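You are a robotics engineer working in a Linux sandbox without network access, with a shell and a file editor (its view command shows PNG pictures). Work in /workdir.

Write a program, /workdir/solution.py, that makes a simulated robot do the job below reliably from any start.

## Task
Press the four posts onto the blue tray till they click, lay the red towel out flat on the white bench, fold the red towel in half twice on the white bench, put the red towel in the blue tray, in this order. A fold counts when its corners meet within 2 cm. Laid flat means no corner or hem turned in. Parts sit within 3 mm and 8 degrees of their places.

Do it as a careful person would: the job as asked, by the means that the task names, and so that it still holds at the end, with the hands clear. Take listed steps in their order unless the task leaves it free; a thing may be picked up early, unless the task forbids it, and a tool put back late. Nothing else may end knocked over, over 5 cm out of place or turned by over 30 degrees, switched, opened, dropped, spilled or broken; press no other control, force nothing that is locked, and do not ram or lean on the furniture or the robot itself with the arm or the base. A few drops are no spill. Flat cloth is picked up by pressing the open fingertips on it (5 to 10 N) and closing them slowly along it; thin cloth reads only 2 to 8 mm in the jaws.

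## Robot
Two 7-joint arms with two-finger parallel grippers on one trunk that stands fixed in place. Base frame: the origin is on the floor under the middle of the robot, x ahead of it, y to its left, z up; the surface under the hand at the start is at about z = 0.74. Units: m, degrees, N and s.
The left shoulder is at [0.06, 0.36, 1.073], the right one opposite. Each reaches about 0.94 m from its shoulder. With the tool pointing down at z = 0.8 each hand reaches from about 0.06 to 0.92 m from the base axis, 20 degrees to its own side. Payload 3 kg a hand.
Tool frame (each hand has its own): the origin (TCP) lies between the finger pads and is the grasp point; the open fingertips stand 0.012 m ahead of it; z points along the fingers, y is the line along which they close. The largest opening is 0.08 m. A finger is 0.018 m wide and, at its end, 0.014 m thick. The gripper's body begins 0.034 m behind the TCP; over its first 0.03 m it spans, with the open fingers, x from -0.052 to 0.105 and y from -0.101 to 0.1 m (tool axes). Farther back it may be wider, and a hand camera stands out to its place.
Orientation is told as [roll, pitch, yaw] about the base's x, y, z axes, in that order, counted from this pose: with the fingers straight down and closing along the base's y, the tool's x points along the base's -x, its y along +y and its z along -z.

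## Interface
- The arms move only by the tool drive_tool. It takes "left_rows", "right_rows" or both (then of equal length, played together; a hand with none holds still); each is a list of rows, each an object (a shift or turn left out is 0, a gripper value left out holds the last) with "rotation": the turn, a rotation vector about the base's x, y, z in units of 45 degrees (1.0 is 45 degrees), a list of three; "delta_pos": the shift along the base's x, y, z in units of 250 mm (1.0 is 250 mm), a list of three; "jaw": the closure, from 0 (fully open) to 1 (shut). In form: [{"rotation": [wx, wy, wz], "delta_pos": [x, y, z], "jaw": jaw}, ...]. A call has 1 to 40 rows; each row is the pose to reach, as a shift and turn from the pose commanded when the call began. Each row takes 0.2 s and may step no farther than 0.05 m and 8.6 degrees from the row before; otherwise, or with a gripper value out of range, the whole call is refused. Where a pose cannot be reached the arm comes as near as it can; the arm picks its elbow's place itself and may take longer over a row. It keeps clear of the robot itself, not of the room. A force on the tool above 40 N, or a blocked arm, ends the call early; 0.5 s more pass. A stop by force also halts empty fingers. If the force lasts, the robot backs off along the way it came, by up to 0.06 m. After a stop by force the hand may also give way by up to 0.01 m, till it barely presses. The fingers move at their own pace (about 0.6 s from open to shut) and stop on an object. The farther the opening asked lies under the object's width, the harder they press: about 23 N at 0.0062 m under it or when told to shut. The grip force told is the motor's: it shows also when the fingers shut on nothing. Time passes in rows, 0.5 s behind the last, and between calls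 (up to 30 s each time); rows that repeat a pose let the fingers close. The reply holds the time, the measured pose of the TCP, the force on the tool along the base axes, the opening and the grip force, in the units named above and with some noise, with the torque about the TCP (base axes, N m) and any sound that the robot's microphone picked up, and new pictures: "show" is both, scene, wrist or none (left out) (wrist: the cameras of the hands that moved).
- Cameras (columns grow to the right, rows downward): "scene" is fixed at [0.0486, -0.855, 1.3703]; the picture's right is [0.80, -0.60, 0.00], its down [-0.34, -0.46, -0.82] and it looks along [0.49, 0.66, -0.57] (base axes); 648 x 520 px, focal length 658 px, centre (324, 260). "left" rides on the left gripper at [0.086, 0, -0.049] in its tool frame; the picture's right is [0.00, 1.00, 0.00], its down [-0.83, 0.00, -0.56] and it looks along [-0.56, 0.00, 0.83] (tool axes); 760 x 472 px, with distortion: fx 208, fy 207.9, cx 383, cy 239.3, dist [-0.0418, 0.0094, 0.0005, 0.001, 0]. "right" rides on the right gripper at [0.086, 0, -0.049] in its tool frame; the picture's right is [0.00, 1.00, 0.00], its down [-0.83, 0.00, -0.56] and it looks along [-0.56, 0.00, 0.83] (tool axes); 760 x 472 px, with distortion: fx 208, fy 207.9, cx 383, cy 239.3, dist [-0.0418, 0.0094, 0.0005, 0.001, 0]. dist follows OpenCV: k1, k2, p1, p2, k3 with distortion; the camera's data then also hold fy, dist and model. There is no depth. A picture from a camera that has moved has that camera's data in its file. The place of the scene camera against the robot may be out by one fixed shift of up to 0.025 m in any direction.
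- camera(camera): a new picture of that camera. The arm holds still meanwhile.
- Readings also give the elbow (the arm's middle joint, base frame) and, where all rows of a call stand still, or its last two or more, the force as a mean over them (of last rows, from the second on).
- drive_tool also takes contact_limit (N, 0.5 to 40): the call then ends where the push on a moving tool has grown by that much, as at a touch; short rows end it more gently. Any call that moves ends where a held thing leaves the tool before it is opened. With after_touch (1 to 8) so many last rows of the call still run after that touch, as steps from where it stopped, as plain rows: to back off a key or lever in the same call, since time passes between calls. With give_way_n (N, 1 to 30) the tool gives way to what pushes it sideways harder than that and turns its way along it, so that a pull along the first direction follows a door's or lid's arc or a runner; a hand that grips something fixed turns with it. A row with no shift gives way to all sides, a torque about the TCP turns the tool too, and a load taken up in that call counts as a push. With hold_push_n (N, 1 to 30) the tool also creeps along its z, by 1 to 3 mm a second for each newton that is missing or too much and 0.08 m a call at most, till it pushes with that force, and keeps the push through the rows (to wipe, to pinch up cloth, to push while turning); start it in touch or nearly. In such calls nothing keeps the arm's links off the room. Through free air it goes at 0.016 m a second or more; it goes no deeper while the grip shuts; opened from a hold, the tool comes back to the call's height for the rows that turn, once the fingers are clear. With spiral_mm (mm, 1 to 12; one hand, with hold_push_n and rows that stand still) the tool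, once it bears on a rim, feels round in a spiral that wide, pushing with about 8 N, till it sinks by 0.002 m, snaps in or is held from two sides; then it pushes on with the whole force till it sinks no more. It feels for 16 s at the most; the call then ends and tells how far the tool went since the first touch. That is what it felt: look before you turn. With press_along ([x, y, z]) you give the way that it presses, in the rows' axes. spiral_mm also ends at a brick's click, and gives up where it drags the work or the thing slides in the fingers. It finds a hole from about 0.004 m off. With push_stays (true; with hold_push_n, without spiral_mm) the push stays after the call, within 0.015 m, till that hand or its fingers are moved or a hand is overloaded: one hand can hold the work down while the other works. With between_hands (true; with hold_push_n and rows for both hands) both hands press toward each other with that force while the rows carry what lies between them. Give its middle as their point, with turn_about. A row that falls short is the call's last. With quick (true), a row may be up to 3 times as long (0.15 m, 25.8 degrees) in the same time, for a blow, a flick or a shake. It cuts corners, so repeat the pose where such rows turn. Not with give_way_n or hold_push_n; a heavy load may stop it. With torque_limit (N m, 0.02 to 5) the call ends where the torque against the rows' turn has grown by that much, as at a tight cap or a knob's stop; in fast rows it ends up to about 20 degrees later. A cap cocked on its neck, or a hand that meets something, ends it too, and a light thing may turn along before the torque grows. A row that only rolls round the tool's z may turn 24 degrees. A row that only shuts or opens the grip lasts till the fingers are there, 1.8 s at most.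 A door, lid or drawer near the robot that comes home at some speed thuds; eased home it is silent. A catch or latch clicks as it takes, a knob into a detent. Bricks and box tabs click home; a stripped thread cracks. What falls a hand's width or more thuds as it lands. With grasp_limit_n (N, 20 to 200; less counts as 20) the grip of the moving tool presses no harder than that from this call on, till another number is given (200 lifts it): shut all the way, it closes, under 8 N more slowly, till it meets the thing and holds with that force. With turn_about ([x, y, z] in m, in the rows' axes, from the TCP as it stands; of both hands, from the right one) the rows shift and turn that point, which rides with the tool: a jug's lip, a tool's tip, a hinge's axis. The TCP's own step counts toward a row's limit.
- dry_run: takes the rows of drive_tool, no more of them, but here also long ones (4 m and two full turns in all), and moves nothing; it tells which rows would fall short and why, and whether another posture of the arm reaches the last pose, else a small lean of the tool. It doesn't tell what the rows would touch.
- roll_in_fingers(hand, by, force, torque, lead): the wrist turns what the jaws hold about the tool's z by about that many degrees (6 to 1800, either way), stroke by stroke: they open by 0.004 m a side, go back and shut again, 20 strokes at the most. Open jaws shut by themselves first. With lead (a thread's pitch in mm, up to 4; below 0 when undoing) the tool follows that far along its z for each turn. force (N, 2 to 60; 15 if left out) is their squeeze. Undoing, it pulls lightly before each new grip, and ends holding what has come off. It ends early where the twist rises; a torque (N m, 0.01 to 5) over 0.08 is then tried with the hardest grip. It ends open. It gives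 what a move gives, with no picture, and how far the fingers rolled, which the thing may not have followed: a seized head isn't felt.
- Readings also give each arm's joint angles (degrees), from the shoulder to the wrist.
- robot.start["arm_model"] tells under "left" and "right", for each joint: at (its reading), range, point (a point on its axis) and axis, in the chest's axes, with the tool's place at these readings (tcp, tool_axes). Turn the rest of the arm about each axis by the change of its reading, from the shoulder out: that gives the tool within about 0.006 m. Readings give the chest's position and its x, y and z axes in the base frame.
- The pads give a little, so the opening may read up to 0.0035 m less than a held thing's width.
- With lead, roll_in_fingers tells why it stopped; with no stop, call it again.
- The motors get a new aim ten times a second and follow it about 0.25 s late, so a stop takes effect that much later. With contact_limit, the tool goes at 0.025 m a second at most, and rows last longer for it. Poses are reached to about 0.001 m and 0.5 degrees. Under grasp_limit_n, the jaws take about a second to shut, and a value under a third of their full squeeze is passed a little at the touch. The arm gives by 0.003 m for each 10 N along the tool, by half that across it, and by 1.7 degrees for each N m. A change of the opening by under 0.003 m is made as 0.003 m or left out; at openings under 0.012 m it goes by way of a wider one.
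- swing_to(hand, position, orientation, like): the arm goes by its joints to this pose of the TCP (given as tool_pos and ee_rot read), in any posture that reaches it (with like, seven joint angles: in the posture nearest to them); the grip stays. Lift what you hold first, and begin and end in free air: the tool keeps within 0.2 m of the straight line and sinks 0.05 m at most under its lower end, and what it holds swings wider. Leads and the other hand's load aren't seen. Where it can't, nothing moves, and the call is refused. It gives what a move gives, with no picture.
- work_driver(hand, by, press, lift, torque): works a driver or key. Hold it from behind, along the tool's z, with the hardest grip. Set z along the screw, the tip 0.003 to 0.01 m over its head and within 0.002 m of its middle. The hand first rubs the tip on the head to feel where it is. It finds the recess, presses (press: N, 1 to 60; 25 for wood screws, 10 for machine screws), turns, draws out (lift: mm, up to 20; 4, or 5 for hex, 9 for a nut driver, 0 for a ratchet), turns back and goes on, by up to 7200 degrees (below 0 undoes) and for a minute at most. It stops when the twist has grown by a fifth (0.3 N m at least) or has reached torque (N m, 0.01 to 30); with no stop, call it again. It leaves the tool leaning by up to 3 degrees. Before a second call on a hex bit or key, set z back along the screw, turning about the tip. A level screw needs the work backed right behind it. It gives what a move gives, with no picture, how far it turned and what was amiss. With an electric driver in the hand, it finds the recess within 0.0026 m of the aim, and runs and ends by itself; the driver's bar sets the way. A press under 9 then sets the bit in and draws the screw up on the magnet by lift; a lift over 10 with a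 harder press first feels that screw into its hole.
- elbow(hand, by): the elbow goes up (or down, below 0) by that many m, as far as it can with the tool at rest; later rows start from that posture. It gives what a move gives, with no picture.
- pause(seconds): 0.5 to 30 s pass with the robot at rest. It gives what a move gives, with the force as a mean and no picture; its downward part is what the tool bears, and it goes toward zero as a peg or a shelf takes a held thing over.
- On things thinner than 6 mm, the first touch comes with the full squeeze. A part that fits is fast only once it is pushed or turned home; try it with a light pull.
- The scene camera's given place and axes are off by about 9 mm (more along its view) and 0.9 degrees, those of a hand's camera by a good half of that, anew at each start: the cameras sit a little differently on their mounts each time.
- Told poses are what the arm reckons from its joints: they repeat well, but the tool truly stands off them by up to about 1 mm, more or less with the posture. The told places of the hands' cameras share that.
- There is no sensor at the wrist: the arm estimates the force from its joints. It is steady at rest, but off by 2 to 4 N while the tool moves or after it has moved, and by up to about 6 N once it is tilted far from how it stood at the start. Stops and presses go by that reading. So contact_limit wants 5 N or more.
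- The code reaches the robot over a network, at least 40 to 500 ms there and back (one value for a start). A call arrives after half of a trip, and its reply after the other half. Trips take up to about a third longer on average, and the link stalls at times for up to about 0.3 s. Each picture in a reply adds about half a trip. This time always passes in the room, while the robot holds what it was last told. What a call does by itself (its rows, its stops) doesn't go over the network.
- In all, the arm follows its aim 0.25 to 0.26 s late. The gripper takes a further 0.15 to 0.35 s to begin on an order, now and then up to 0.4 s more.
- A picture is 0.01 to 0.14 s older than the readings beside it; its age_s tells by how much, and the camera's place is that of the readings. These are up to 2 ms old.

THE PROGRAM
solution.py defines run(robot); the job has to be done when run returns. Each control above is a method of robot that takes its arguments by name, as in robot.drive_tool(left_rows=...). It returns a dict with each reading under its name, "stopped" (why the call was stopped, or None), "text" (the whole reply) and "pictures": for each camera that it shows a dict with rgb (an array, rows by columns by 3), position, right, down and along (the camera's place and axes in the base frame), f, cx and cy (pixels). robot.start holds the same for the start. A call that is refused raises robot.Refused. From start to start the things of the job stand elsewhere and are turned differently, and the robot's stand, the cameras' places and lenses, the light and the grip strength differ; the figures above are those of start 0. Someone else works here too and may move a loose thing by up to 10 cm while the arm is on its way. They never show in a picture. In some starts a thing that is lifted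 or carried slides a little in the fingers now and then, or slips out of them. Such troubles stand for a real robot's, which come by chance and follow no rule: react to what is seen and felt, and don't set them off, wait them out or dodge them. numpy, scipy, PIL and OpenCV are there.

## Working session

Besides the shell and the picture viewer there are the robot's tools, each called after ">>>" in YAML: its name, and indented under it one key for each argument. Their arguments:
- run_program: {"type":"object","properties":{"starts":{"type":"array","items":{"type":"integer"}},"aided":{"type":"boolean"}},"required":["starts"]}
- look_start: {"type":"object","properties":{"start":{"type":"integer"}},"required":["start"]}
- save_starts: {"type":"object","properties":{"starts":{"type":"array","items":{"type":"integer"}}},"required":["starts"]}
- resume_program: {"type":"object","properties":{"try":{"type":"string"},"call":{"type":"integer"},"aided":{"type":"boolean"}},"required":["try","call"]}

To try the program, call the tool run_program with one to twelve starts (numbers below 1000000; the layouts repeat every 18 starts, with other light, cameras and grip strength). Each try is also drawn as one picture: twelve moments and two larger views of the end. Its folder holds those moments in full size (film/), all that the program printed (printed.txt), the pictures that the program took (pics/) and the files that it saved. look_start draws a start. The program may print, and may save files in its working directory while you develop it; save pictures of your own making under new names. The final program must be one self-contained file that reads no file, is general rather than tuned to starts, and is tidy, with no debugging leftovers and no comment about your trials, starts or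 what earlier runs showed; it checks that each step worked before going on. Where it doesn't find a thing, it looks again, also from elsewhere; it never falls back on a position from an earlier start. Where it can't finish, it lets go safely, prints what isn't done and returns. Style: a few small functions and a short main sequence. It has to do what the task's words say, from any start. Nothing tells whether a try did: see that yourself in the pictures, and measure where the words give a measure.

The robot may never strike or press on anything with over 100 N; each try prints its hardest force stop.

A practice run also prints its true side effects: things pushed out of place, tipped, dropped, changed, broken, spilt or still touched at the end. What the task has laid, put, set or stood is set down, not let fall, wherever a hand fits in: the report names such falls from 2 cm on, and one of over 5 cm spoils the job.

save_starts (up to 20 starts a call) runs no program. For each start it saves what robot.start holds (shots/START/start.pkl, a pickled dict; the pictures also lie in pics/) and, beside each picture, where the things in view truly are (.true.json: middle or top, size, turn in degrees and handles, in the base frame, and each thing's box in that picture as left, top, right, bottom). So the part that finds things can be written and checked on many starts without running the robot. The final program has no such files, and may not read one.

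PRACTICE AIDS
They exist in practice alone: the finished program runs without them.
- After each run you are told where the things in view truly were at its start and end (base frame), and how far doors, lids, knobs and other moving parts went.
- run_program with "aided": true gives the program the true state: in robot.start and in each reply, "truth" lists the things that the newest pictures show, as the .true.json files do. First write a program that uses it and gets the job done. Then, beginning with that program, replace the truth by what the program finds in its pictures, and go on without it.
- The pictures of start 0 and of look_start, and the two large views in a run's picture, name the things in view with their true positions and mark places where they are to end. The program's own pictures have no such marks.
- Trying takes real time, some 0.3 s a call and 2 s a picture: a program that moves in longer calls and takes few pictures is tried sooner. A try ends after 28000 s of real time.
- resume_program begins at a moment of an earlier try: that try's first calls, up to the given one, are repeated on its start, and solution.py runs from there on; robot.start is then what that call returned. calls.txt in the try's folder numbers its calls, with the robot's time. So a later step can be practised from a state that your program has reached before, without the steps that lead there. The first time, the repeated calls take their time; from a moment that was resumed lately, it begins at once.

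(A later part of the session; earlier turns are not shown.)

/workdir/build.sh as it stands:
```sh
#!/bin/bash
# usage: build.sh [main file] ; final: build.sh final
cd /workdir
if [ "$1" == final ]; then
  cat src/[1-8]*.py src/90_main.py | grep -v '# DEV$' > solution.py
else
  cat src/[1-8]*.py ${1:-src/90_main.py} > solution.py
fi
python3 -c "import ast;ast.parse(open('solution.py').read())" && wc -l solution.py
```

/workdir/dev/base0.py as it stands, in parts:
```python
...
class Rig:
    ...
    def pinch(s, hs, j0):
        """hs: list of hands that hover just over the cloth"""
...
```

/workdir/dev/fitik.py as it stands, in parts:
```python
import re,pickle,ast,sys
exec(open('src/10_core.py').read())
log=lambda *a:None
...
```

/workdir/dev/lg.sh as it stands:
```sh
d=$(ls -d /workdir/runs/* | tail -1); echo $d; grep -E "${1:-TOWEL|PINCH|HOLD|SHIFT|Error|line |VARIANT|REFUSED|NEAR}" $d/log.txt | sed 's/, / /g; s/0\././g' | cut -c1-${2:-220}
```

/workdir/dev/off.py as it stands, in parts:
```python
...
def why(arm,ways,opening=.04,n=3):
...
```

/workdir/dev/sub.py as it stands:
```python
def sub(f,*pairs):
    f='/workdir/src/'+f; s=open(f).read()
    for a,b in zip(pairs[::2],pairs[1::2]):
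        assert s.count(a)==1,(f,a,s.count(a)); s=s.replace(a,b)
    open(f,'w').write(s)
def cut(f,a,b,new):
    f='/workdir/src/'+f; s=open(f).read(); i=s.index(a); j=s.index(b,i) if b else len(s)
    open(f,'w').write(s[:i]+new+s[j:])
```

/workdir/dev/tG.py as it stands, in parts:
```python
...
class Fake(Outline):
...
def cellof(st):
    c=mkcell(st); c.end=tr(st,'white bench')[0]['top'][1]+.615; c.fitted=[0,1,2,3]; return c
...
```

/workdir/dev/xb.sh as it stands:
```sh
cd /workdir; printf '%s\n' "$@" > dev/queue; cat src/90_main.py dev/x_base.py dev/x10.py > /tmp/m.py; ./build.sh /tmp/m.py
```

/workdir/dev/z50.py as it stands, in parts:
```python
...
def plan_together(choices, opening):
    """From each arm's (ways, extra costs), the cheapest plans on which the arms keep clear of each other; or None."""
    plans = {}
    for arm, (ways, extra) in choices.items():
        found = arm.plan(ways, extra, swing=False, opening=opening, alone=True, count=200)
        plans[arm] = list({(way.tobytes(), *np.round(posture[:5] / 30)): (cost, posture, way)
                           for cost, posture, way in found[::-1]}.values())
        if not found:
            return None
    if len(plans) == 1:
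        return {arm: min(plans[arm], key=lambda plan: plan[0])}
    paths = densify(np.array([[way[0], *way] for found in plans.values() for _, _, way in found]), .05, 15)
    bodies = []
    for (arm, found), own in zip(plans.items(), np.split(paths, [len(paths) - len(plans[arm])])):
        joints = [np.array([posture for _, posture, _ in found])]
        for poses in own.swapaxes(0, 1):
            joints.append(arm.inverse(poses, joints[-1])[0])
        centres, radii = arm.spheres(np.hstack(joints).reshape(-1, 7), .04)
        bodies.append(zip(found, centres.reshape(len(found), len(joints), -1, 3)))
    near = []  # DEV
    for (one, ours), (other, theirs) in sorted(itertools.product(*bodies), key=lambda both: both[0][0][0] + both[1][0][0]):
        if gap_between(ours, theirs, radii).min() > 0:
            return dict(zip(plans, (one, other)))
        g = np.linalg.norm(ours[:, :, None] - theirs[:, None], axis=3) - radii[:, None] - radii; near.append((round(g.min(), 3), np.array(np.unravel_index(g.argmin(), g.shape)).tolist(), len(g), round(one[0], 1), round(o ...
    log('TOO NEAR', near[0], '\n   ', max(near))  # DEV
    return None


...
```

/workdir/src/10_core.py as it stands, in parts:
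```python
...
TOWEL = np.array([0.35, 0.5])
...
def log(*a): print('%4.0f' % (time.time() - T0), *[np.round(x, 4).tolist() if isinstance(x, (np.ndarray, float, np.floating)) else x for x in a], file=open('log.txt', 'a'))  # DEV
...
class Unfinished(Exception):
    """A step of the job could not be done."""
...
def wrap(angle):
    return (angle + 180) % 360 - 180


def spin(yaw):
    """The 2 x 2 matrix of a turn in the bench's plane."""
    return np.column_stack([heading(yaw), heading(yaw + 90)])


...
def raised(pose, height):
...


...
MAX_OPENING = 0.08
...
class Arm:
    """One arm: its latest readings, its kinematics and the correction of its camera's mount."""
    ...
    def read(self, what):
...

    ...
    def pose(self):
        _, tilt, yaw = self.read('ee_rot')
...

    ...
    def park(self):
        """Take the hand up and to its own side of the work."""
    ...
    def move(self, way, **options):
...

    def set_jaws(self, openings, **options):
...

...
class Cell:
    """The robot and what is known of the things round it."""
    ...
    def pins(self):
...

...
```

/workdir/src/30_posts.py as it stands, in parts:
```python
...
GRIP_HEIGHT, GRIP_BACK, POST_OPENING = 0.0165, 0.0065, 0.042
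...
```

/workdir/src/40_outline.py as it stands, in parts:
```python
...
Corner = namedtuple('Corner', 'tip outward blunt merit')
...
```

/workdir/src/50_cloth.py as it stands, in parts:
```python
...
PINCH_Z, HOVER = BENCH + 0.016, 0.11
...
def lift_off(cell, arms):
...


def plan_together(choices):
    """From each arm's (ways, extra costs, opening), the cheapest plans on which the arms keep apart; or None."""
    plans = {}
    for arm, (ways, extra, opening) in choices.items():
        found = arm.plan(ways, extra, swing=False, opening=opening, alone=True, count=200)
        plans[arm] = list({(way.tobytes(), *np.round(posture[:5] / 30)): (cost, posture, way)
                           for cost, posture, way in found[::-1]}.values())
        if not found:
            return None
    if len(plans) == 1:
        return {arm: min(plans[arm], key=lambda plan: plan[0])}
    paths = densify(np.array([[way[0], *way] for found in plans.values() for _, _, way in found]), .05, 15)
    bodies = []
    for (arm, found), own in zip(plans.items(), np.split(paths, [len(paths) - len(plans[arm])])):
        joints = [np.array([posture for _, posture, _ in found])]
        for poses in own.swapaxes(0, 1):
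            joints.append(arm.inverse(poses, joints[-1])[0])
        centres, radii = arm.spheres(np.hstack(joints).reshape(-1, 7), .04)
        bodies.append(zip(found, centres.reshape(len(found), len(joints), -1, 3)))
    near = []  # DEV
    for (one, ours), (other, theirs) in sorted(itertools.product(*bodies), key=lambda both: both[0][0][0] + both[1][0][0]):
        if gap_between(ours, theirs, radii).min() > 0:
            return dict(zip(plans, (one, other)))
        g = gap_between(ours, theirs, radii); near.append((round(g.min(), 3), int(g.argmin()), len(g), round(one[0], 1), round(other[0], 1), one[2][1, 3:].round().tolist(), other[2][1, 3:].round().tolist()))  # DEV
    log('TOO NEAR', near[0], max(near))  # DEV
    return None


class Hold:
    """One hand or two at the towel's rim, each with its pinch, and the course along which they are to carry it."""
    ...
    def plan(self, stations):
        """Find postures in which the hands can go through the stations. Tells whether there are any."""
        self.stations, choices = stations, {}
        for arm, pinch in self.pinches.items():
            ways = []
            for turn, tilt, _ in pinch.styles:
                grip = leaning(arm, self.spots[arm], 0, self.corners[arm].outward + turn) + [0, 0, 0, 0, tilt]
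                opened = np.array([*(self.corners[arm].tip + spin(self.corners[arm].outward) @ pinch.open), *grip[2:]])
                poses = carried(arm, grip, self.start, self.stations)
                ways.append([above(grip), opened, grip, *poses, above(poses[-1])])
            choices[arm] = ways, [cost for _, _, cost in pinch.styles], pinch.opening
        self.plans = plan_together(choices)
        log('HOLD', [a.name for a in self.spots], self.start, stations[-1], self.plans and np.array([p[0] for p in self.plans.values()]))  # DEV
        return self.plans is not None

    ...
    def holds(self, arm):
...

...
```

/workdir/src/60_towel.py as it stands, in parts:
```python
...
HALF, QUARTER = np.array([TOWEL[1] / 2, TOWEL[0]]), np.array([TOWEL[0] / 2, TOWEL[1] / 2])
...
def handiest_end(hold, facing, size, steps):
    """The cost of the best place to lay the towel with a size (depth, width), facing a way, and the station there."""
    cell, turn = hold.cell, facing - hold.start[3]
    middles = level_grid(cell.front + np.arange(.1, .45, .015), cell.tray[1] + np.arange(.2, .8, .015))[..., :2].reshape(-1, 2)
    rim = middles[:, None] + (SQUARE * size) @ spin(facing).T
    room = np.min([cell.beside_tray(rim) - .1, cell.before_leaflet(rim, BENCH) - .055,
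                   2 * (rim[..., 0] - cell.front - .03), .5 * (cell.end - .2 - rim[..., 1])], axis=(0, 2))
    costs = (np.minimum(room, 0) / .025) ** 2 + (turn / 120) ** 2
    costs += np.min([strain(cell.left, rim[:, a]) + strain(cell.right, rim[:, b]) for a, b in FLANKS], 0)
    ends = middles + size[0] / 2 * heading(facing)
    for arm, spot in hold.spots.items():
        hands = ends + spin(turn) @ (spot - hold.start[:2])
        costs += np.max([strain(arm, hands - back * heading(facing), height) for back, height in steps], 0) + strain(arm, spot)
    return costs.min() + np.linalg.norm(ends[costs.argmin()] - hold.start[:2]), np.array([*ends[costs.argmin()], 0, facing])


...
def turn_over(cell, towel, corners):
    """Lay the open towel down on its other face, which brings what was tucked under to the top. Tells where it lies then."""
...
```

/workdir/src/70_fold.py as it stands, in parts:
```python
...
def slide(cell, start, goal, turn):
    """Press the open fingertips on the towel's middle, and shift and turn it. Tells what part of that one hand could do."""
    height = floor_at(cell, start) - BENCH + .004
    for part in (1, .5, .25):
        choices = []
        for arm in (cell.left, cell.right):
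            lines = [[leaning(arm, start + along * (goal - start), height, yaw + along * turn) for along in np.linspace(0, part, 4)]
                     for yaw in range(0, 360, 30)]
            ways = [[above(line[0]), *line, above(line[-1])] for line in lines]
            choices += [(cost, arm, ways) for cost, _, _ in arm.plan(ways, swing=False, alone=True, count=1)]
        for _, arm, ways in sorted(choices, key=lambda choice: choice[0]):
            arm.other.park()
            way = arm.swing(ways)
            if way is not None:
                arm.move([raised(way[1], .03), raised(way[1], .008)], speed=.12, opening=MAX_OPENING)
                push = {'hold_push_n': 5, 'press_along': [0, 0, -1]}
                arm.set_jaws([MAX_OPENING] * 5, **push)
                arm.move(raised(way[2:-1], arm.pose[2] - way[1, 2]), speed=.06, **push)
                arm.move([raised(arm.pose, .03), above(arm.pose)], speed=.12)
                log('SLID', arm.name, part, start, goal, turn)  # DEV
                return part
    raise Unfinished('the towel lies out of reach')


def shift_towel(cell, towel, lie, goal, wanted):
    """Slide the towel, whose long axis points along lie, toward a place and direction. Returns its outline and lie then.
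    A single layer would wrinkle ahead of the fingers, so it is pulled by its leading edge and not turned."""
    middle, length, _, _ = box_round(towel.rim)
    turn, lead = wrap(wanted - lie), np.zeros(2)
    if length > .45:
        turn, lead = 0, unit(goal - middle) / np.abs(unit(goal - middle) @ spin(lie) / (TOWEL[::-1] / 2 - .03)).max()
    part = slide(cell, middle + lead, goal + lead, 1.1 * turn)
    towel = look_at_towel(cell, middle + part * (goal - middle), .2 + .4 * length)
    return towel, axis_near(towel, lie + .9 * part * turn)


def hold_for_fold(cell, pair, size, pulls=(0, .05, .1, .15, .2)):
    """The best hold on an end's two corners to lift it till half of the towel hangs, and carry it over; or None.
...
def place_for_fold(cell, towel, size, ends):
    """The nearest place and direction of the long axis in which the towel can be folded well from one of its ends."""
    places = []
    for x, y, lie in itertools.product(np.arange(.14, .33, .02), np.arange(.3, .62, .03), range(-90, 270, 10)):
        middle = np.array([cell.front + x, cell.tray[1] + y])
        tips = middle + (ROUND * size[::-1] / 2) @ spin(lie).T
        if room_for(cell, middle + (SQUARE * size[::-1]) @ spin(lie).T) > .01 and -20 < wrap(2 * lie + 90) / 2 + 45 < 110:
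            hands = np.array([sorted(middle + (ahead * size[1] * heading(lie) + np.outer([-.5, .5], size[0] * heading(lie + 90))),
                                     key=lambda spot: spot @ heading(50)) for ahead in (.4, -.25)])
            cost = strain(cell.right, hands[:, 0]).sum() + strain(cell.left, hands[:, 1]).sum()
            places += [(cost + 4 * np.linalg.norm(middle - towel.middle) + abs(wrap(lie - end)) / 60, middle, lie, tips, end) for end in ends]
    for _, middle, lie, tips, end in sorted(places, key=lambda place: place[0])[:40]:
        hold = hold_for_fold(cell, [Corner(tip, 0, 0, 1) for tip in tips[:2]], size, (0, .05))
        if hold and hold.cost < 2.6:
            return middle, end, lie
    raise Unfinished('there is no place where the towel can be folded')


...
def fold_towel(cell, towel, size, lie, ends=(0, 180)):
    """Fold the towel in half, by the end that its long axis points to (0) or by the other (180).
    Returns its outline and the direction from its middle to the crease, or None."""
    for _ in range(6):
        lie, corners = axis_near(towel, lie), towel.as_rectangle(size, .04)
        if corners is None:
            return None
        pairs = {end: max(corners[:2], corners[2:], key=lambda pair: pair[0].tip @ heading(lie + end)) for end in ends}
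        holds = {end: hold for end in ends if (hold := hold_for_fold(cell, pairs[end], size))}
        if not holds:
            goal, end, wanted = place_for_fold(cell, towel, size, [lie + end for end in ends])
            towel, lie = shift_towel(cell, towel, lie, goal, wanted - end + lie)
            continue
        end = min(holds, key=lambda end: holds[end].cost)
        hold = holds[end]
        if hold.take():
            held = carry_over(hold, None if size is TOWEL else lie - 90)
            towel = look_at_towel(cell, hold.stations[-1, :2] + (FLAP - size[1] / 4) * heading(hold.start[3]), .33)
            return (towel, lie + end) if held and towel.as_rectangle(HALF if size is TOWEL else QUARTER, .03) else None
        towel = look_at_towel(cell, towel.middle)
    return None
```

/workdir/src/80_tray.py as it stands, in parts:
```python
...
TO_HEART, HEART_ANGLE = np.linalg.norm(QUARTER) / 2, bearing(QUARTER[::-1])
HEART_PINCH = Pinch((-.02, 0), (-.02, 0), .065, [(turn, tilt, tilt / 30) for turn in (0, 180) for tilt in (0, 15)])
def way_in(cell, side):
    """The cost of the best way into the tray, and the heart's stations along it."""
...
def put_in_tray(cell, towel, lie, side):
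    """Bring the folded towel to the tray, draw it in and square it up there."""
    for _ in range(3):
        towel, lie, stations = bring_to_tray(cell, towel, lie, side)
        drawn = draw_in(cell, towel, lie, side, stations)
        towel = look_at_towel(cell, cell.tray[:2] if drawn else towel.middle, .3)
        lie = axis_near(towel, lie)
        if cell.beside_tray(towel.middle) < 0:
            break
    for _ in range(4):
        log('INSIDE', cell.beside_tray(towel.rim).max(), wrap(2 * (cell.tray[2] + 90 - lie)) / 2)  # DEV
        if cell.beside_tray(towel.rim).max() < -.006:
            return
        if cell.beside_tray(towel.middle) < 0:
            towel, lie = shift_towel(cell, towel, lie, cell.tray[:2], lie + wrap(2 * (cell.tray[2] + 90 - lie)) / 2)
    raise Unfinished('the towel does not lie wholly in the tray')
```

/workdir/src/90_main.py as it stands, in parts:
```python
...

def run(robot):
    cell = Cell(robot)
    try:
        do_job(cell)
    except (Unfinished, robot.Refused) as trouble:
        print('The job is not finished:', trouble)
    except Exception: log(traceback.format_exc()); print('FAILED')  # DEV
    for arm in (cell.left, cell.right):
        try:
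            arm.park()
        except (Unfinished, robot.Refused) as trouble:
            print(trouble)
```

>>> resume_program:
  try: "011_start1"
  call: 161
  aided: true

```text
start 1: the program ran to its end; ended at 352 s after 17 calls; force stops 0; side effects: none; picture: runs/060_start1/film.png
truly, at the start (base frame, m): blue tray middle [0.63, -0.227, 0.755], turned 88.0 degrees; yellow post middle [0.491, 0.0, 0.75], turned -133.0 degrees; yellow post middle [0.749, 0.073, 0.75], turned 139.0 degrees; yellow post middle [0.622, 0.064, 0.75], turned -41.0 degrees; yellow post middle [0.4, -0.058, 0.75], turned 81.0 degrees; red towel middle [0.621, 0.287, 0.761], its own corners [[0.538, 0.173, 0.741], [0.605, 0.211, 0.742], [0.756, 0.262, 0.741], [0.588, 0.446, 0.741]], 24% lying open; white bench top [0.693, 0.17, 0.74], turned 90.0 degrees; towel tray top [0.63, -0.227, 0.745], turned 88.0 degrees; leaflet middle [0.914, -0.182, 0.873], turned -89.0 degrees
truly, at the end (base frame, m): blue tray middle [0.631, -0.226, 0.755], turned 88.0 degrees; yellow post middle [0.782, -0.344, 0.784], turned -139.0 degrees; yellow post middle [0.474, -0.336, 0.784], turned 48.0 degrees; yellow post middle [0.48, -0.108, 0.784], turned 119.0 degrees; yellow post middle [0.788, -0.116, 0.784], turned 138.0 degrees; red towel middle [0.603, 0.274, 0.741], its own corners [[0.771, 0.537, 0.747], [0.421, 0.525, 0.745], [0.43, 0.013, 0.746], [0.785, 0.027, 0.741]], 99% lying open; white bench top [0.693, 0.17, 0.74], turned 90.0 degrees; towel tray top [0.631, -0.226, 0.745], turned 88.0 degrees
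```

```bash
cd /workdir; bash dev/lg.sh 'TOWEL|PINCH|STAG|Error|line |VARIANT|REFUSED|FAULT|RECT|BELOW|SLID|INSIDE|SPAN' 200 | head -70
```

```text
/workdir/runs/060_start1
   1 VARIANT s1 dict(moves=[(.04,0,0),(-.03,.05,0)] d=.42)
   2 TOWEL  [[.762 .512 .747] [.416 .498 .745] [.423 -.009 .749] [.772 .007 .741]] .97 .752 {}
   5 TOWEL seen [[.762 .512 .747] [.416 .498 .745] [.423 -.009 .749] [.772 .007 .741]] .97 .752 {}
  24 SLID left 1 [.74 .2517] [.78 .2517] .0
  28 TOWEL seen [[.788 .511 .747] [.439 .495 .745] [.438 -.001 .748] [.787 .011 .741]] .96 .754 {}
  28 SLID got [.0231 .0032] -1.1307 .1724
  46 SLID left 1 [.487 .4732] [.457 .5232] .0
  53 TOWEL seen [[.771 .537 .747] [.421 .525 .745] [.43 .013 .746] [.785 .027 .741]] .99 .751 {}
  53 SLID got [-.0156 .0206] 1.0869 .1759
```

```bash
cd /workdir && python3 - <<'EOF'
exec(open('/workdir/dev/sub.py').read())
sub('70_fold.py',"raised(way[1], .008)], speed=.12","raised(way[1], .004)], speed=.12","[MAX_OPENING] * 5","[MAX_OPENING] * 8",
'''    """The nearest place and direction of the long axis in which the towel can be folded well from one of its ends."""
    places = []
    for x, y, lie in itertools.product(np.arange(.14, .33, .02), np.arange(.3, .62, .03), range(-90, 270, 10)):''',
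'''    """The nearest place in which the towel can be folded well from one of its ends, and the turn that it needs; or None."""
    places, lies = [], ends if size is TOWEL else range(-90, 270, 10)
    for x, y, lie in itertools.product(np.arange(.14, .33, .02), np.arange(.3, .65, .03), lies):''',
'''            places += [(cost + 4 * np.linalg.norm(middle - towel.middle) + abs(wrap(lie - end)) / 60, middle, lie, tips, end) for end in ends]
    for _, middle, lie, tips, end in sorted(places, key=lambda place: place[0])[:40]:
        hold = hold_for_fold(cell, [Corner(tip, 0, 0, 1) for tip in tips[:2]], size, (0, .05))
        if hold and hold.cost < 2.6:
            return middle, end, lie
    raise Unfinished('there is no place where the towel can be folded')
''','''            turn = min((wrap(lie - end) for end in ends), key=abs)
            places.append((cost + 4 * np.linalg.norm(middle - towel.middle) + abs(turn) / 60, middle, turn, tips))
    for _, middle, turn, tips in sorted(places, key=lambda place: place[0])[:40]:
        hold = hold_for_fold(cell, [Corner(tip, 0, 0, 1) for tip in tips[:2]], size, (0, .1))
        if hold and hold.cost < 2.2:
            return middle, turn
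    return None
''',
'''        holds = {end: hold for end in ends if (hold := hold_for_fold(cell, pairs[end], size))}
        if not holds:
            goal, end, wanted = place_for_fold(cell, towel, size, [lie + end for end in ends])
            towel, lie = shift_towel(cell, towel, lie, goal, wanted - end + lie)
            continue
''','''        holds = {end: hold for end in ends if (hold := hold_for_fold(cell, pairs[end], size))}
        if attempt < 2 and all(hold.cost > 2.5 for hold in holds.values()) or not holds:
            place = place_for_fold(cell, towel, size, [lie + end for end in ends])
            log('PLACE', place)  # DEV
            if place is not None:
                towel, lie = shift_towel(cell, towel, lie, *place)
                continue
        if not holds:
            if size is TOWEL:
                turn_over(cell, towel, corners)
            return None
''',
"""    for _ in range(6):
        lie, corners""","""    for attempt in range(6):
        lie, corners""",
"def shift_towel(cell, towel, lie, goal, wanted):","def shift_towel(cell, towel, lie, goal, turn):",
"toward a place and direction. Returns","toward a place, turning it. Returns",
"turn, lead = wrap(wanted - lie), np.zeros(2)","lead = np.zeros(2)",
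"part = slide(cell, middle + lead, goal + lead, 1.1 * turn)","part = slide(cell, middle + lead, goal + lead, 1.05 * turn)",
"lie + .9 * part * turn","lie + part * turn",
)
sub('80_tray.py',"shift_towel(cell, towel, lie, goal, wanted)","shift_towel(cell, towel, lie, goal, wrap(wanted - lie))",
"cell.tray[:2], lie + wrap(","cell.tray[:2], wrap(")
cut('90_main.py','def run(robot)',None,'''def clear_hand(arm):
    """Set down whatever the hand still holds, and take it away from the work."""
    if arm.read('grip_force') > 5 and arm.read('grip_width') > .0007:
        arm.move([[*arm.pose[:2], PINCH_Z, *arm.pose[3:]]], contact_limit=8)
        arm.set_jaws([POST_OPENING] * 2)
        lift_off(arm.cell, [arm])
    arm.park()


def run(robot):
    cell = Cell(robot)
    for step, subject in ((do_job, cell), (clear_hand, cell.left), (clear_hand, cell.right)):
        try:
            step(subject)
        except (Unfinished, robot.Refused) as trouble:
            print('Not done:', trouble)
        except Exception: log(traceback.format_exc()); print('FAILED')  # DEV
''')
EOF
cat > dev/tP.py <<'EOF'
src=open('/workdir/dev/tG.py').read().split("if __name__")[0]; exec(src)
orig=Arm.plan
def pl(arm,ways,*a,**k):
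    r=orig(arm,ways,*a,**k)
    if not r: why(arm,ways,.065,3)
    return r
Arm.plan=pl
for st,side in ((6,1),(9,-1),(4,1)):
    c=cellof(st); cost,S=way_in(c,side); facing=S[0,3]; lie=facing+side*HEART_ANGLE; outward=lie-side*45
    heart=Corner(S[0,:2],outward,0,1); print(st,S.round(3),c.pins(),c.leaflet)
    h=Hold(c,{c.right:(heart,HEART_PINCH)},facing)
    st2=np.array([h.start+[0,0,.012,0],*(S[1:]+[*(spin(outward)@HEART_PINCH.shut),0,0])]); print(h.plan(st2))
EOF
python3 dev/tP.py
```

```text
6 [[  0.575  -0.049   0.012 248.   ]
 [  0.566  -0.072   0.04  248.   ]
 [  0.521  -0.156   0.04  248.   ]
 [  0.492  -0.209   0.025 248.   ]
 [  0.448  -0.287   0.022 248.   ]
 [  0.413  -0.342   0.022 248.   ]
 [  0.413  -0.342   0.018 248.   ]] [[ 0.3736 -0.3388]
 [ 0.514  -0.0631]
 [ 0.7184 -0.1672]
 [ 0.578  -0.4429]] [ 0.767 -0.126 -3.   ]
right alive 0
   dies (7, 21, [0.56, -0.08, 0.8, 237.99, 0.0], [20.0, 31.0, 8.0, 121.0, -9.0, 28.0, -202.0], 'reach')
   dies (7, 21, [0.56, -0.08, 0.8, 237.99, 0.0], [-21.0, 46.0, 49.0, 118.0, -53.0, 42.0, -175.0], 'gap 1 -0.006')
   dies (7, 21, [0.56, -0.08, 0.8, 237.99, 15.0], [2.0, 33.0, 23.0, 129.0, -18.0, 9.0, -200.0], 'gap 1 -0.009')
False
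9 [[  0.411  -0.304   0.012 309.   ]
 [  0.429  -0.325   0.03  309.   ]
 [  0.489  -0.371   0.03  309.   ]
 [  0.517  -0.406   0.022 309.   ]
 [  0.548  -0.502   0.022 309.   ]
 [  0.576  -0.536   0.03  309.   ]
 [  0.662  -0.493   0.03  309.   ]
 [  0.662  -0.493   0.02  309.   ]] [[ 0.3531 -0.5148]
 [ 0.4887 -0.2367]
 [ 0.6949 -0.3372]
 [ 0.5593 -0.6153]] [ 0.765 -0.3    0.   ]
right alive 0
   dies (3, 23, [0.4, -0.29, 0.76, 319.01, 15.36], [15.0, 18.0, -2.0, 155.0, 39.0, 21.0, 16.0], 'gap 12 -0.003')
   dies (3, 23, [0.4, -0.29, 0.76, 319.01, 15.36], [-31.0, 22.0, 33.0, 157.0, -6.0, 16.0, 48.0], 'gap 12 -0.003')
   dies (3, 23, [0.4, -0.29, 0.76, 319.01, 15.36], [42.0, 21.0, -26.0, 153.0, 54.0, 27.0, 6.0], 'gap 12 -0.003')
False
4 [[  0.557   0.005   0.012 267.   ]
 [  0.556  -0.02    0.04  267.   ]
 [  0.541  -0.115   0.04  267.   ]
 [  0.535  -0.174   0.025 267.   ]
 [  0.526  -0.264   0.022 267.   ]
 [  0.517  -0.329   0.022 267.   ]
 [  0.517  -0.329   0.018 267.   ]] [[ 0.4794 -0.3415]
 [ 0.4956 -0.0325]
 [ 0.7246 -0.0445]
 [ 0.7084 -0.3535]] [ 0.778 -0.108 -1.   ]
True
```

```bash
cd /workdir && python3 - <<'EOF'
exec(open('/workdir/dev/sub.py').read())
sub('50_cloth.py',"(ways, extra costs, opening), the","(ways, extra costs), the","for arm, (ways, extra, opening) in","for arm, (ways, extra) in",
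"swing=False, opening=opening, alone=True, count=200","swing=False, opening=.04, alone=True, count=200",
"pinch.styles], pinch.opening","pinch.styles]")
sub('10_core.py',"[1500]","[4300]")
sub('60_towel.py',"2 * (rim[..., 0] - cell.front - .03)","3 * (rim[..., 0] - cell.front - .03)")
EOF
python3 dev/tP.py | grep -E "True|False"; cat > dev/tQ.py <<'EOF'
src=open('/workdir/dev/tG.py').read().split("if __name__")[0]; exec(src)
for st in (3,7):
    c=cellof(st); t0=time.time()
    print(place_for_fold(c,Fake(np.array([c.front+.16,c.tray[1]+.5]),84,TOWEL),TOWEL,[84,264]),place_for_fold(c,Fake(np.array([c.front+.2,c.tray[1]+.4]),0,HALF),HALF,[180]),time.time()-t0)
EOF
python3 dev/tQ.py; ./build.sh; python3 -m pyflakes solution.py 2>/dev/null | head
```

```text
True
False
True
(array([0.475, 0.228]), 0) (array([0.515, 0.138]), -40) 3.4845080375671387
(array([0.675, 0.237]), 0) (array([0.655, 0.057]), 0) 4.603922128677368
1603 solution.py
```

>>> run_program:
  starts: [18,21,22,24,25,27,28,29,31,32,33,34]
  aided: true

```text
start 18: the program ran to its end; ended at 712 s after 286 calls; force stops 5, the hardest at 40 N; side effects: none; picture: runs/061_start18/film.png
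truly, at the start (base frame, m): blue tray middle [0.511, -0.422, 0.755], turned -81.0 degrees; yellow post middle [0.456, -0.069, 0.75], turned -92.0 degrees; yellow post middle [0.501, -0.177, 0.75], turned 47.0 degrees; yellow post middle [0.424, -0.187, 0.75], turned 113.0 degrees; yellow post middle [0.339, -0.104, 0.75], turned 32.0 degrees; red towel middle [0.508, 0.035, 0.758], its own corners [[0.378, -0.022, 0.741], [0.45, 0.011, 0.741], [0.53, -0.005, 0.776], [0.538, 0.159, 0.741]], 22% lying open; white bench top [0.593, 0.02, 0.74], turned 90.0 degrees; towel tray top [0.511, -0.422, 0.745], turned -81.0 degrees; leaflet middle [0.819, -0.322, 0.873], turned -88.0 degrees
truly, at the end (base frame, m): blue tray middle [0.514, -0.419, 0.755], turned -81.0 degrees; yellow post middle [0.648, -0.281, 0.784], turned 98.0 degrees; yellow post middle [0.685, -0.506, 0.784], turned 138.0 degrees; yellow post middle [0.344, -0.331, 0.784], turned 69.0 degrees; yellow post middle [0.381, -0.556, 0.784], turned 62.0 degrees; red towel middle [0.62, 0.137, 0.744], its own corners [[0.756, 0.43, 0.758], [0.463, 0.294, 0.76], [0.557, -0.147, 0.758], [0.547, 0.018, 0.741]], 61% lying open; white bench top [0.593, 0.02, 0.74], turned 90.0 degrees; towel tray top [0.514, -0.419, 0.745], turned -81.0 degrees; red flush cap middle [0.395, -0.77, 0.748], turned -90.0 degrees; blue jet middle [0.465, -0.78, 0.749], turned -90.0 degrees; blue jet middle [0.525, -0.78, 0.749], turned -90.0 degrees
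Not done: the towel could not be laid flat

start 21: the program ran to its end; ended at 565 s after 283 calls; force stops 2, the hardest at 40 N; side effects: none; picture: runs/061_start21/film.png
truly, at the start (base frame, m): blue tray middle [0.475, -0.282, 0.755], turned 102.0 degrees; yellow post middle [0.449, -0.039, 0.75], turned 166.0 degrees; yellow post middle [0.527, -0.072, 0.75], turned -77.0 degrees; yellow post middle [0.613, -0.063, 0.75], turned -57.0 degrees; yellow post middle [0.508, 0.057, 0.75], turned 66.0 degrees; red towel middle [0.588, 0.222, 0.758], its own corners [[0.455, 0.183, 0.741], [0.529, 0.211, 0.742], [0.582, 0.196, 0.796], [0.636, 0.387, 0.741]], 24% lying open; white bench top [0.593, 0.17, 0.74], turned 90.0 degrees; towel tray top [0.475, -0.282, 0.745], turned 102.0 degrees; leaflet middle [0.783, -0.176, 0.873], turned -89.0 degrees
truly, at the end (base frame, m): blue tray middle [0.478, -0.281, 0.755], turned 102.0 degrees; yellow post middle [0.606, -0.138, 0.784], turned -28.0 degrees; yellow post middle [0.652, -0.361, 0.784], turned -151.0 degrees; yellow post middle [0.304, -0.201, 0.784], turned 96.0 degrees; yellow post middle [0.351, -0.424, 0.784], turned 53.0 degrees; red towel middle [0.479, -0.28, 0.749], its own corners [[0.343, -0.233, 0.759], [0.339, -0.221, 0.748], [0.33, -0.223, 0.746], [0.343, -0.243, 0.762]], 27% lying open; white bench top [0.593, 0.17, 0.74], turned 90.0 degrees; towel tray top [0.478, -0.281, 0.745], turned 102.0 degrees; red flush cap middle [0.395, -0.62, 0.748], turned -90.0 degrees; blue jet middle [0.465, -0.63, 0.749], turned -90.0 degrees; blue jet middle [0.525, -0.63, 0.749], turned -90.0 degrees; leaflet middle [0.783, -0.176, 0.873], turned -89.0 degrees

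start 22: the program ran to its end; ended at 519 s after 252 calls; force stops 2, the hardest at 40 N; side effects: none; picture: runs/061_start22/film.png
truly, at the start (base frame, m): blue tray middle [0.602, -0.193, 0.755], turned 177.0 degrees; yellow post middle [0.418, -0.226, 0.75], turned -15.0 degrees; yellow post middle [0.594, 0.144, 0.75], turned 41.0 degrees; yellow post middle [0.37, -0.047, 0.75], turned -108.0 degrees; yellow post middle [0.403, -0.162, 0.75], turned -67.0 degrees; red towel middle [0.597, 0.276, 0.759], its own corners [[0.472, 0.2, 0.741], [0.563, 0.257, 0.741], [0.611, 0.254, 0.785], [0.595, 0.44, 0.741]], 24% lying open; white bench top [0.643, 0.22, 0.74], turned 90.0 degrees; towel tray top [0.602, -0.193, 0.745], turned 177.0 degrees; leaflet middle [0.873, -0.108, 0.873], turned -91.0 degrees
truly, at the end (base frame, m): blue tray middle [0.605, -0.191, 0.755], turned 178.0 degrees; yellow post middle [0.726, -0.042, 0.784], turned 129.0 degrees; yellow post middle [0.484, -0.34, 0.784], turned 73.0 degrees; yellow post middle [0.498, -0.032, 0.784], turned 91.0 degrees; yellow post middle [0.712, -0.35, 0.784], turned 119.0 degrees; red towel middle [0.607, -0.184, 0.753], its own corners [[0.523, -0.075, 0.749], [0.53, -0.067, 0.749], [0.531, -0.05, 0.746], [0.548, -0.058, 0.761]], 23% lying open; white bench top [0.643, 0.22, 0.74], turned 90.0 degrees; towel tray top [0.605, -0.191, 0.745], turned 178.0 degrees; red flush cap middle [0.445, -0.57, 0.748], turned -90.0 degrees

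start 24: the program ran to its end; ended at 693 s after 358 calls; force stops 11, the hardest at 40 N; side effects: none; picture: runs/061_start24/film.png
truly, at the start (base frame, m): blue tray middle [0.546, -0.252, 0.755], turned 153.0 degrees; yellow post middle [0.686, 0.164, 0.75], turned -24.0 degrees; yellow post middle [0.634, 0.05, 0.75], turned -37.0 degrees; yellow post middle [0.404, 0.163, 0.75], turned -96.0 degrees; yellow post middle [0.508, 0.098, 0.75], turned 49.0 degrees; red towel middle [0.549, 0.25, 0.762], its own corners [[0.43, 0.191, 0.758], [0.498, 0.239, 0.743], [0.566, 0.245, 0.806], [0.544, 0.366, 0.741]], 20% lying open; white bench top [0.643, 0.22, 0.74], turned 90.0 degrees; towel tray top [0.546, -0.252, 0.745], turned 153.0 degrees; leaflet middle [0.862, -0.126, 0.873], turned -93.0 degrees
truly, at the end (base frame, m): blue tray middle [0.547, -0.251, 0.755], turned 153.0 degrees; yellow post middle [0.376, -0.337, 0.784], turned 169.0 degrees; yellow post middle [0.514, -0.062, 0.784], turned 143.0 degrees; yellow post middle [0.718, -0.164, 0.784], turned -126.0 degrees; yellow post middle [0.58, -0.439, 0.784], turned 126.0 degrees; red towel middle [0.549, -0.252, 0.751], its own corners [[0.677, -0.186, 0.762], [0.674, -0.179, 0.748], [0.683, -0.165, 0.753], [0.667, -0.174, 0.762]], 25% lying open; white bench top [0.643, 0.22, 0.74], turned 90.0 degrees; towel tray top [0.547, -0.251, 0.745], turned 153.0 degrees; red flush cap middle [0.445, -0.57, 0.748], turned -90.0 degrees; blue jet middle [0.515, -0.58, 0.749], turned -90.0 degrees; blue jet middle [0.575, -0.58, 0.749], turned -90.0 degrees

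start 25: the program ran to its end; ended at 517 s after 260 calls; force stops 0; side effects: none; picture: runs/061_start25/film.png
truly, at the start (base frame, m): blue tray middle [0.714, -0.243, 0.755], turned -88.0 degrees; yellow post middle [0.682, -0.047, 0.75], turned -106.0 degrees; yellow post middle [0.745, 0.083, 0.75], turned -158.0 degrees; yellow post middle [0.592, -0.014, 0.75], turned 162.0 degrees; yellow post middle [0.584, -0.075, 0.75], turned -32.0 degrees; red towel middle [0.757, 0.221, 0.762], its own corners [[0.61, 0.165, 0.741], [0.713, 0.2, 0.741], [0.78, 0.203, 0.788], [0.797, 0.386, 0.741]], 25% lying open; white bench top [0.793, 0.17, 0.74], turned 90.0 degrees; towel tray top [0.714, -0.243, 0.745], turned -88.0 degrees; leaflet middle [1.027, -0.187, 0.873], turned -87.0 degrees
truly, at the end (base frame, m): blue tray middle [0.715, -0.243, 0.755], turned -88.0 degrees; yellow post middle [0.557, -0.135, 0.784], turned 139.0 degrees; yellow post middle [0.566, -0.363, 0.784], turned 119.0 degrees; yellow post middle [0.874, -0.35, 0.784], turned -139.0 degrees; yellow post middle [0.865, -0.122, 0.784], turned 159.0 degrees; red towel middle [0.713, -0.245, 0.75], its own corners [[0.587, -0.175, 0.754], [0.602, -0.158, 0.757], [0.598, -0.166, 0.757], [0.581, -0.17, 0.752]], 26% lying open; white bench top [0.793, 0.17, 0.74], turned 90.0 degrees; towel tray top [0.715, -0.243, 0.745], turned -88.0 degrees

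start 27: the program ran to its end; ended at 404 s after 249 calls; force stops 0; side effects: none; picture: runs/061_start27/film.png
truly, at the start (base frame, m): blue tray middle [0.524, -0.426, 0.755], turned 154.0 degrees; yellow post middle [0.703, -0.035, 0.75], turned 23.0 degrees; yellow post middle [0.597, -0.113, 0.75], turned 113.0 degrees; yellow post middle [0.515, -0.147, 0.75], turned 94.0 degrees; yellow post middle [0.499, -0.052, 0.75], turned 57.0 degrees; red towel middle [0.589, 0.123, 0.763], its own corners [[0.5, 0.012, 0.741], [0.553, 0.105, 0.741], [0.609, 0.097, 0.798], [0.517, 0.259, 0.741]], 22% lying open; white bench top [0.643, 0.02, 0.74], turned 90.0 degrees; towel tray top [0.524, -0.426, 0.745], turned 154.0 degrees; leaflet middle [0.876, -0.282, 0.873], turned -93.0 degrees
truly, at the end (base frame, m): blue tray middle [0.526, -0.424, 0.755], turned 154.0 degrees; yellow post middle [0.383, 0.075, 0.75], turned -59.0 degrees; yellow post middle [0.696, -0.334, 0.784], turned 140.0 degrees; yellow post middle [0.562, -0.612, 0.784], turned 41.0 degrees; yellow post middle [0.49, -0.235, 0.784], turned 91.0 degrees; red towel middle [0.589, 0.122, 0.763], its own corners [[0.5, 0.012, 0.741], [0.553, 0.105, 0.741], [0.609, 0.097, 0.798], [0.517, 0.259, 0.741]], 22% lying open; white bench top [0.643, 0.02, 0.74], turned 90.0 degrees; towel tray top [0.526, -0.424, 0.745], turned 154.0 degrees; red flush cap middle [0.445, -0.77, 0.748], turned -90.0 degrees; blue jet middle [0.515, -0.78, 0.749], turned -90.0 degrees
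Not done: 1 of the posts could not be fitted

start 28: the program ran to its end; ended at 1002 s after 495 calls; force stops 0; side effects: none; picture: runs/061_start28/film.png
truly, at the start (base frame, m): blue tray middle [0.635, -0.325, 0.755], turned -120.0 degrees; yellow post middle [0.82, 0.027, 0.75], turned 130.0 degrees; yellow post middle [0.695, -0.085, 0.75], turned 34.0 degrees; yellow post middle [0.535, -0.028, 0.75], turned 62.0 degrees; yellow post middle [0.686, -0.01, 0.75], turned -70.0 degrees; red towel middle [0.656, 0.204, 0.761], its own corners [[0.557, 0.113, 0.741], [0.626, 0.17, 0.742], [0.712, 0.145, 0.753], [0.641, 0.353, 0.741]], 20% lying open; white bench top [0.743, 0.12, 0.74], turned 90.0 degrees; towel tray top [0.635, -0.325, 0.745], turned -120.0 degrees
truly, at the end (base frame, m): blue tray middle [0.635, -0.323, 0.755], turned -120.0 degrees; yellow post middle [0.445, -0.344, 0.784], turned 91.0 degrees; yellow post middle [0.559, -0.147, 0.784], turned -61.0 degrees; yellow post middle [0.826, -0.302, 0.784], turned 129.0 degrees; yellow post middle [0.711, -0.499, 0.784], turned 89.0 degrees; red towel middle [0.643, -0.32, 0.749], its own corners [[0.789, -0.284, 0.746], [0.773, -0.294, 0.763], [0.78, -0.279, 0.755], [0.789, -0.279, 0.746]], 26% lying open; white bench top [0.743, 0.12, 0.74], turned 90.0 degrees; towel tray top [0.635, -0.323, 0.745], turned -120.0 degrees; red flush cap middle [0.545, -0.67, 0.748], turned -90.0 degrees

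start 29: the program ran to its end; ended at 587 s after 279 calls; force stops 0; side effects: none; picture: runs/061_start29/film.png
truly, at the start (base frame, m): blue tray middle [0.684, -0.304, 0.755], turned -178.0 degrees; yellow post middle [0.562, -0.041, 0.75], turned 43.0 degrees; yellow post middle [0.7, -0.023, 0.75], turned 26.0 degrees; yellow post middle [0.745, 0.115, 0.75], turned 156.0 degrees; yellow post middle [0.492, -0.173, 0.75], turned -40.0 degrees; red towel middle [0.721, 0.25, 0.76], its own corners [[0.612, 0.171, 0.741], [0.696, 0.238, 0.741], [0.738, 0.243, 0.783], [0.706, 0.369, 0.742]], 22% lying open; white bench top [0.743, 0.17, 0.74], turned 90.0 degrees; towel tray top [0.684, -0.304, 0.745], turned -178.0 degrees
truly, at the end (base frame, m): blue tray middle [0.684, -0.304, 0.755], turned -178.0 degrees; yellow post middle [0.804, -0.454, 0.784], turned 100.0 degrees; yellow post middle [0.577, -0.463, 0.784], turned 75.0 degrees; yellow post middle [0.565, -0.155, 0.784], turned -80.0 degrees; yellow post middle [0.792, -0.146, 0.784], turned 142.0 degrees; red towel middle [0.683, -0.303, 0.75], its own corners [[0.757, -0.176, 0.754], [0.763, -0.164, 0.746], [0.768, -0.234, 0.75], [0.762, -0.241, 0.75]], 25% lying open; white bench top [0.743, 0.17, 0.74], turned 90.0 degrees; towel tray top [0.684, -0.304, 0.745], turned -178.0 degrees; red flush cap middle [0.545, -0.62, 0.748], turned -90.0 degrees

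start 31: the program ran to its end; ended at 1250 s after 612 calls; force stops 4, the hardest at 40 N; side effects: drying towel is still touched; picture: runs/061_start31/film.png
truly, at the start (base frame, m): blue tray middle [0.495, -0.339, 0.755], turned -114.0 degrees; yellow post middle [0.541, 0.03, 0.75], turned -85.0 degrees; yellow post middle [0.409, 0.038, 0.75], turned 142.0 degrees; yellow post middle [0.565, -0.059, 0.75], turned -46.0 degrees; yellow post middle [0.31, -0.073, 0.75], turned -167.0 degrees; red towel middle [0.483, 0.178, 0.759], its own corners [[0.405, 0.075, 0.747], [0.455, 0.13, 0.741], [0.505, 0.208, 0.798], [0.448, 0.3, 0.742]], 21% lying open; white bench top [0.593, 0.12, 0.74], turned 90.0 degrees; towel tray top [0.495, -0.339, 0.745], turned -114.0 degrees; leaflet middle [0.819, -0.189, 0.873], turned -88.0 degrees
truly, at the end (base frame, m): blue tray middle [0.496, -0.338, 0.755], turned -114.0 degrees; yellow post middle [0.591, -0.505, 0.784], turned 99.0 degrees; yellow post middle [0.309, -0.38, 0.784], turned 29.0 degrees; yellow post middle [0.683, -0.296, 0.784], turned 141.0 degrees; yellow post middle [0.401, -0.172, 0.784], turned 93.0 degrees; red towel middle [0.48, -0.334, 0.75], its own corners [[0.535, -0.211, 0.778], [0.538, -0.199, 0.773], [0.533, -0.2, 0.772], [0.524, -0.205, 0.773]], 26% lying open; white bench top [0.593, 0.12, 0.74], turned 90.0 degrees; towel tray top [0.496, -0.338, 0.745], turned -114.0 degrees; leaflet middle [0.819, -0.189, 0.873], turned -88.0 degrees
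FAILED
FAILED

start 32: the program ran to its end; ended at 821 s after 353 calls; force stops 6, the hardest at 40 N; side effects: none; picture: runs/061_start32/film.png
truly, at the start (base frame, m): blue tray middle [0.639, -0.307, 0.755], turned -2.0 degrees; yellow post middle [0.732, -0.09, 0.75], turned 133.0 degrees; yellow post middle [0.466, -0.156, 0.75], turned -123.0 degrees; yellow post middle [0.731, 0.003, 0.75], turned 119.0 degrees; yellow post middle [0.612, 0.017, 0.75], turned 11.0 degrees; red towel middle [0.686, 0.2, 0.761], its own corners [[0.57, 0.097, 0.741], [0.658, 0.143, 0.741], [0.711, 0.193, 0.792], [0.666, 0.348, 0.741]], 23% lying open; white bench top [0.743, 0.12, 0.74], turned 90.0 degrees; towel tray top [0.639, -0.307, 0.745], turned -2.0 degrees; leaflet middle [0.899, -0.174, 0.873], turned -89.0 degrees
truly, at the end (base frame, m): blue tray middle [0.642, -0.305, 0.755], turned -2.0 degrees; yellow post middle [0.532, -0.148, 0.784], turned -30.0 degrees; yellow post middle [0.76, -0.155, 0.784], turned 140.0 degrees; yellow post middle [0.523, -0.456, 0.784], turned -70.0 degrees; yellow post middle [0.751, -0.462, 0.784], turned 119.0 degrees; red towel middle [0.644, -0.307, 0.75], its own corners [[0.733, -0.205, 0.748], [0.74, -0.203, 0.753], [0.713, -0.167, 0.751], [0.743, -0.179, 0.75]], 27% lying open; white bench top [0.743, 0.12, 0.74], turned 90.0 degrees; towel tray top [0.642, -0.305, 0.745], turned -2.0 degrees

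start 33: the program ran to its end; ended at 526 s after 236 calls; force stops 0; side effects: none; picture: runs/061_start33/film.png
truly, at the start (base frame, m): blue tray middle [0.61, -0.356, 0.755], turned 126.0 degrees; yellow post middle [0.647, -0.015, 0.75], turned 168.0 degrees; yellow post middle [0.62, -0.107, 0.75], turned 69.0 degrees; yellow post middle [0.489, 0.045, 0.75], turned 163.0 degrees; yellow post middle [0.504, -0.032, 0.75], turned -2.0 degrees; red towel middle [0.679, 0.172, 0.761], its own corners [[0.543, 0.147, 0.741], [0.618, 0.147, 0.743], [0.682, 0.129, 0.796], [0.697, 0.338, 0.741]], 23% lying open; white bench top [0.743, 0.12, 0.74], turned 90.0 degrees; towel tray top [0.61, -0.356, 0.745], turned 126.0 degrees; leaflet middle [0.959, -0.183, 0.873], turned -86.0 degrees
truly, at the end (base frame, m): blue tray middle [0.612, -0.354, 0.755], turned 126.0 degrees; yellow post middle [0.555, -0.537, 0.784], turned 20.0 degrees; yellow post middle [0.669, -0.171, 0.784], turned 139.0 degrees; yellow post middle [0.42, -0.353, 0.784], turned -48.0 degrees; yellow post middle [0.804, -0.355, 0.784], turned 109.0 degrees; red towel middle [0.62, -0.354, 0.75], its own corners [[0.672, -0.216, 0.757], [0.682, -0.217, 0.754], [0.668, -0.221, 0.747], [0.673, -0.211, 0.747]], 26% lying open; white bench top [0.743, 0.12, 0.74], turned 90.0 degrees; towel tray top [0.612, -0.354, 0.745], turned 126.0 degrees; red flush cap middle [0.545, -0.67, 0.748], turned -90.0 degrees

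start 34: the program ran to its end; ended at 898 s after 410 calls; force stops 0; side effects: none; picture: runs/061_start34/film.png
truly, at the start (base frame, m): blue tray middle [0.584, -0.361, 0.755], turned -158.0 degrees; yellow post middle [0.446, 0.048, 0.75], turned -21.0 degrees; yellow post middle [0.573, 0.013, 0.75], turned 138.0 degrees; yellow post middle [0.748, 0.079, 0.75], turned -58.0 degrees; yellow post middle [0.709, -0.011, 0.75], turned -11.0 degrees; red towel middle [0.679, 0.246, 0.762], its own corners [[0.573, 0.178, 0.741], [0.622, 0.208, 0.742], [0.689, 0.227, 0.804], [0.685, 0.401, 0.741]], 23% lying open; white bench top [0.693, 0.17, 0.74], turned 90.0 degrees; towel tray top [0.584, -0.361, 0.745], turned -158.0 degrees; leaflet middle [0.925, -0.127, 0.873], turned -92.0 degrees; blue jet middle [0.625, -0.63, 0.749], turned -90.0 degrees; blue jet middle [0.565, -0.63, 0.749], turned -90.0 degrees; red flush cap middle [0.495, -0.62, 0.748], turned -90.0 degrees
truly, at the end (base frame, m): blue tray middle [0.583, -0.359, 0.755], turned -157.0 degrees; yellow post middle [0.628, -0.173, 0.784], turned 93.0 degrees; yellow post middle [0.748, -0.457, 0.784], turned -139.0 degrees; yellow post middle [0.418, -0.262, 0.784], turned 116.0 degrees; yellow post middle [0.538, -0.545, 0.784], turned 73.0 degrees; red towel middle [0.584, -0.357, 0.75], its own corners [[0.462, -0.277, 0.754], [0.468, -0.263, 0.746], [0.469, -0.26, 0.747], [0.459, -0.278, 0.746]], 26% lying open; white bench top [0.693, 0.17, 0.74], turned 90.0 degrees; towel tray top [0.583, -0.359, 0.745], turned -157.0 degrees; red flush cap middle [0.495, -0.62, 0.748], turned -90.0 degrees; blue jet middle [0.565, -0.63, 0.749], turned -90.0 degrees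; red flush cap middle [0.495, -0.685, 0.748], turned -90.0 degrees; blue jet middle [0.625, -0.63, 0.749], turned -90.0 degrees; blue jet middle [0.565, -0.685, 0.749], turned -90.0 degrees
```

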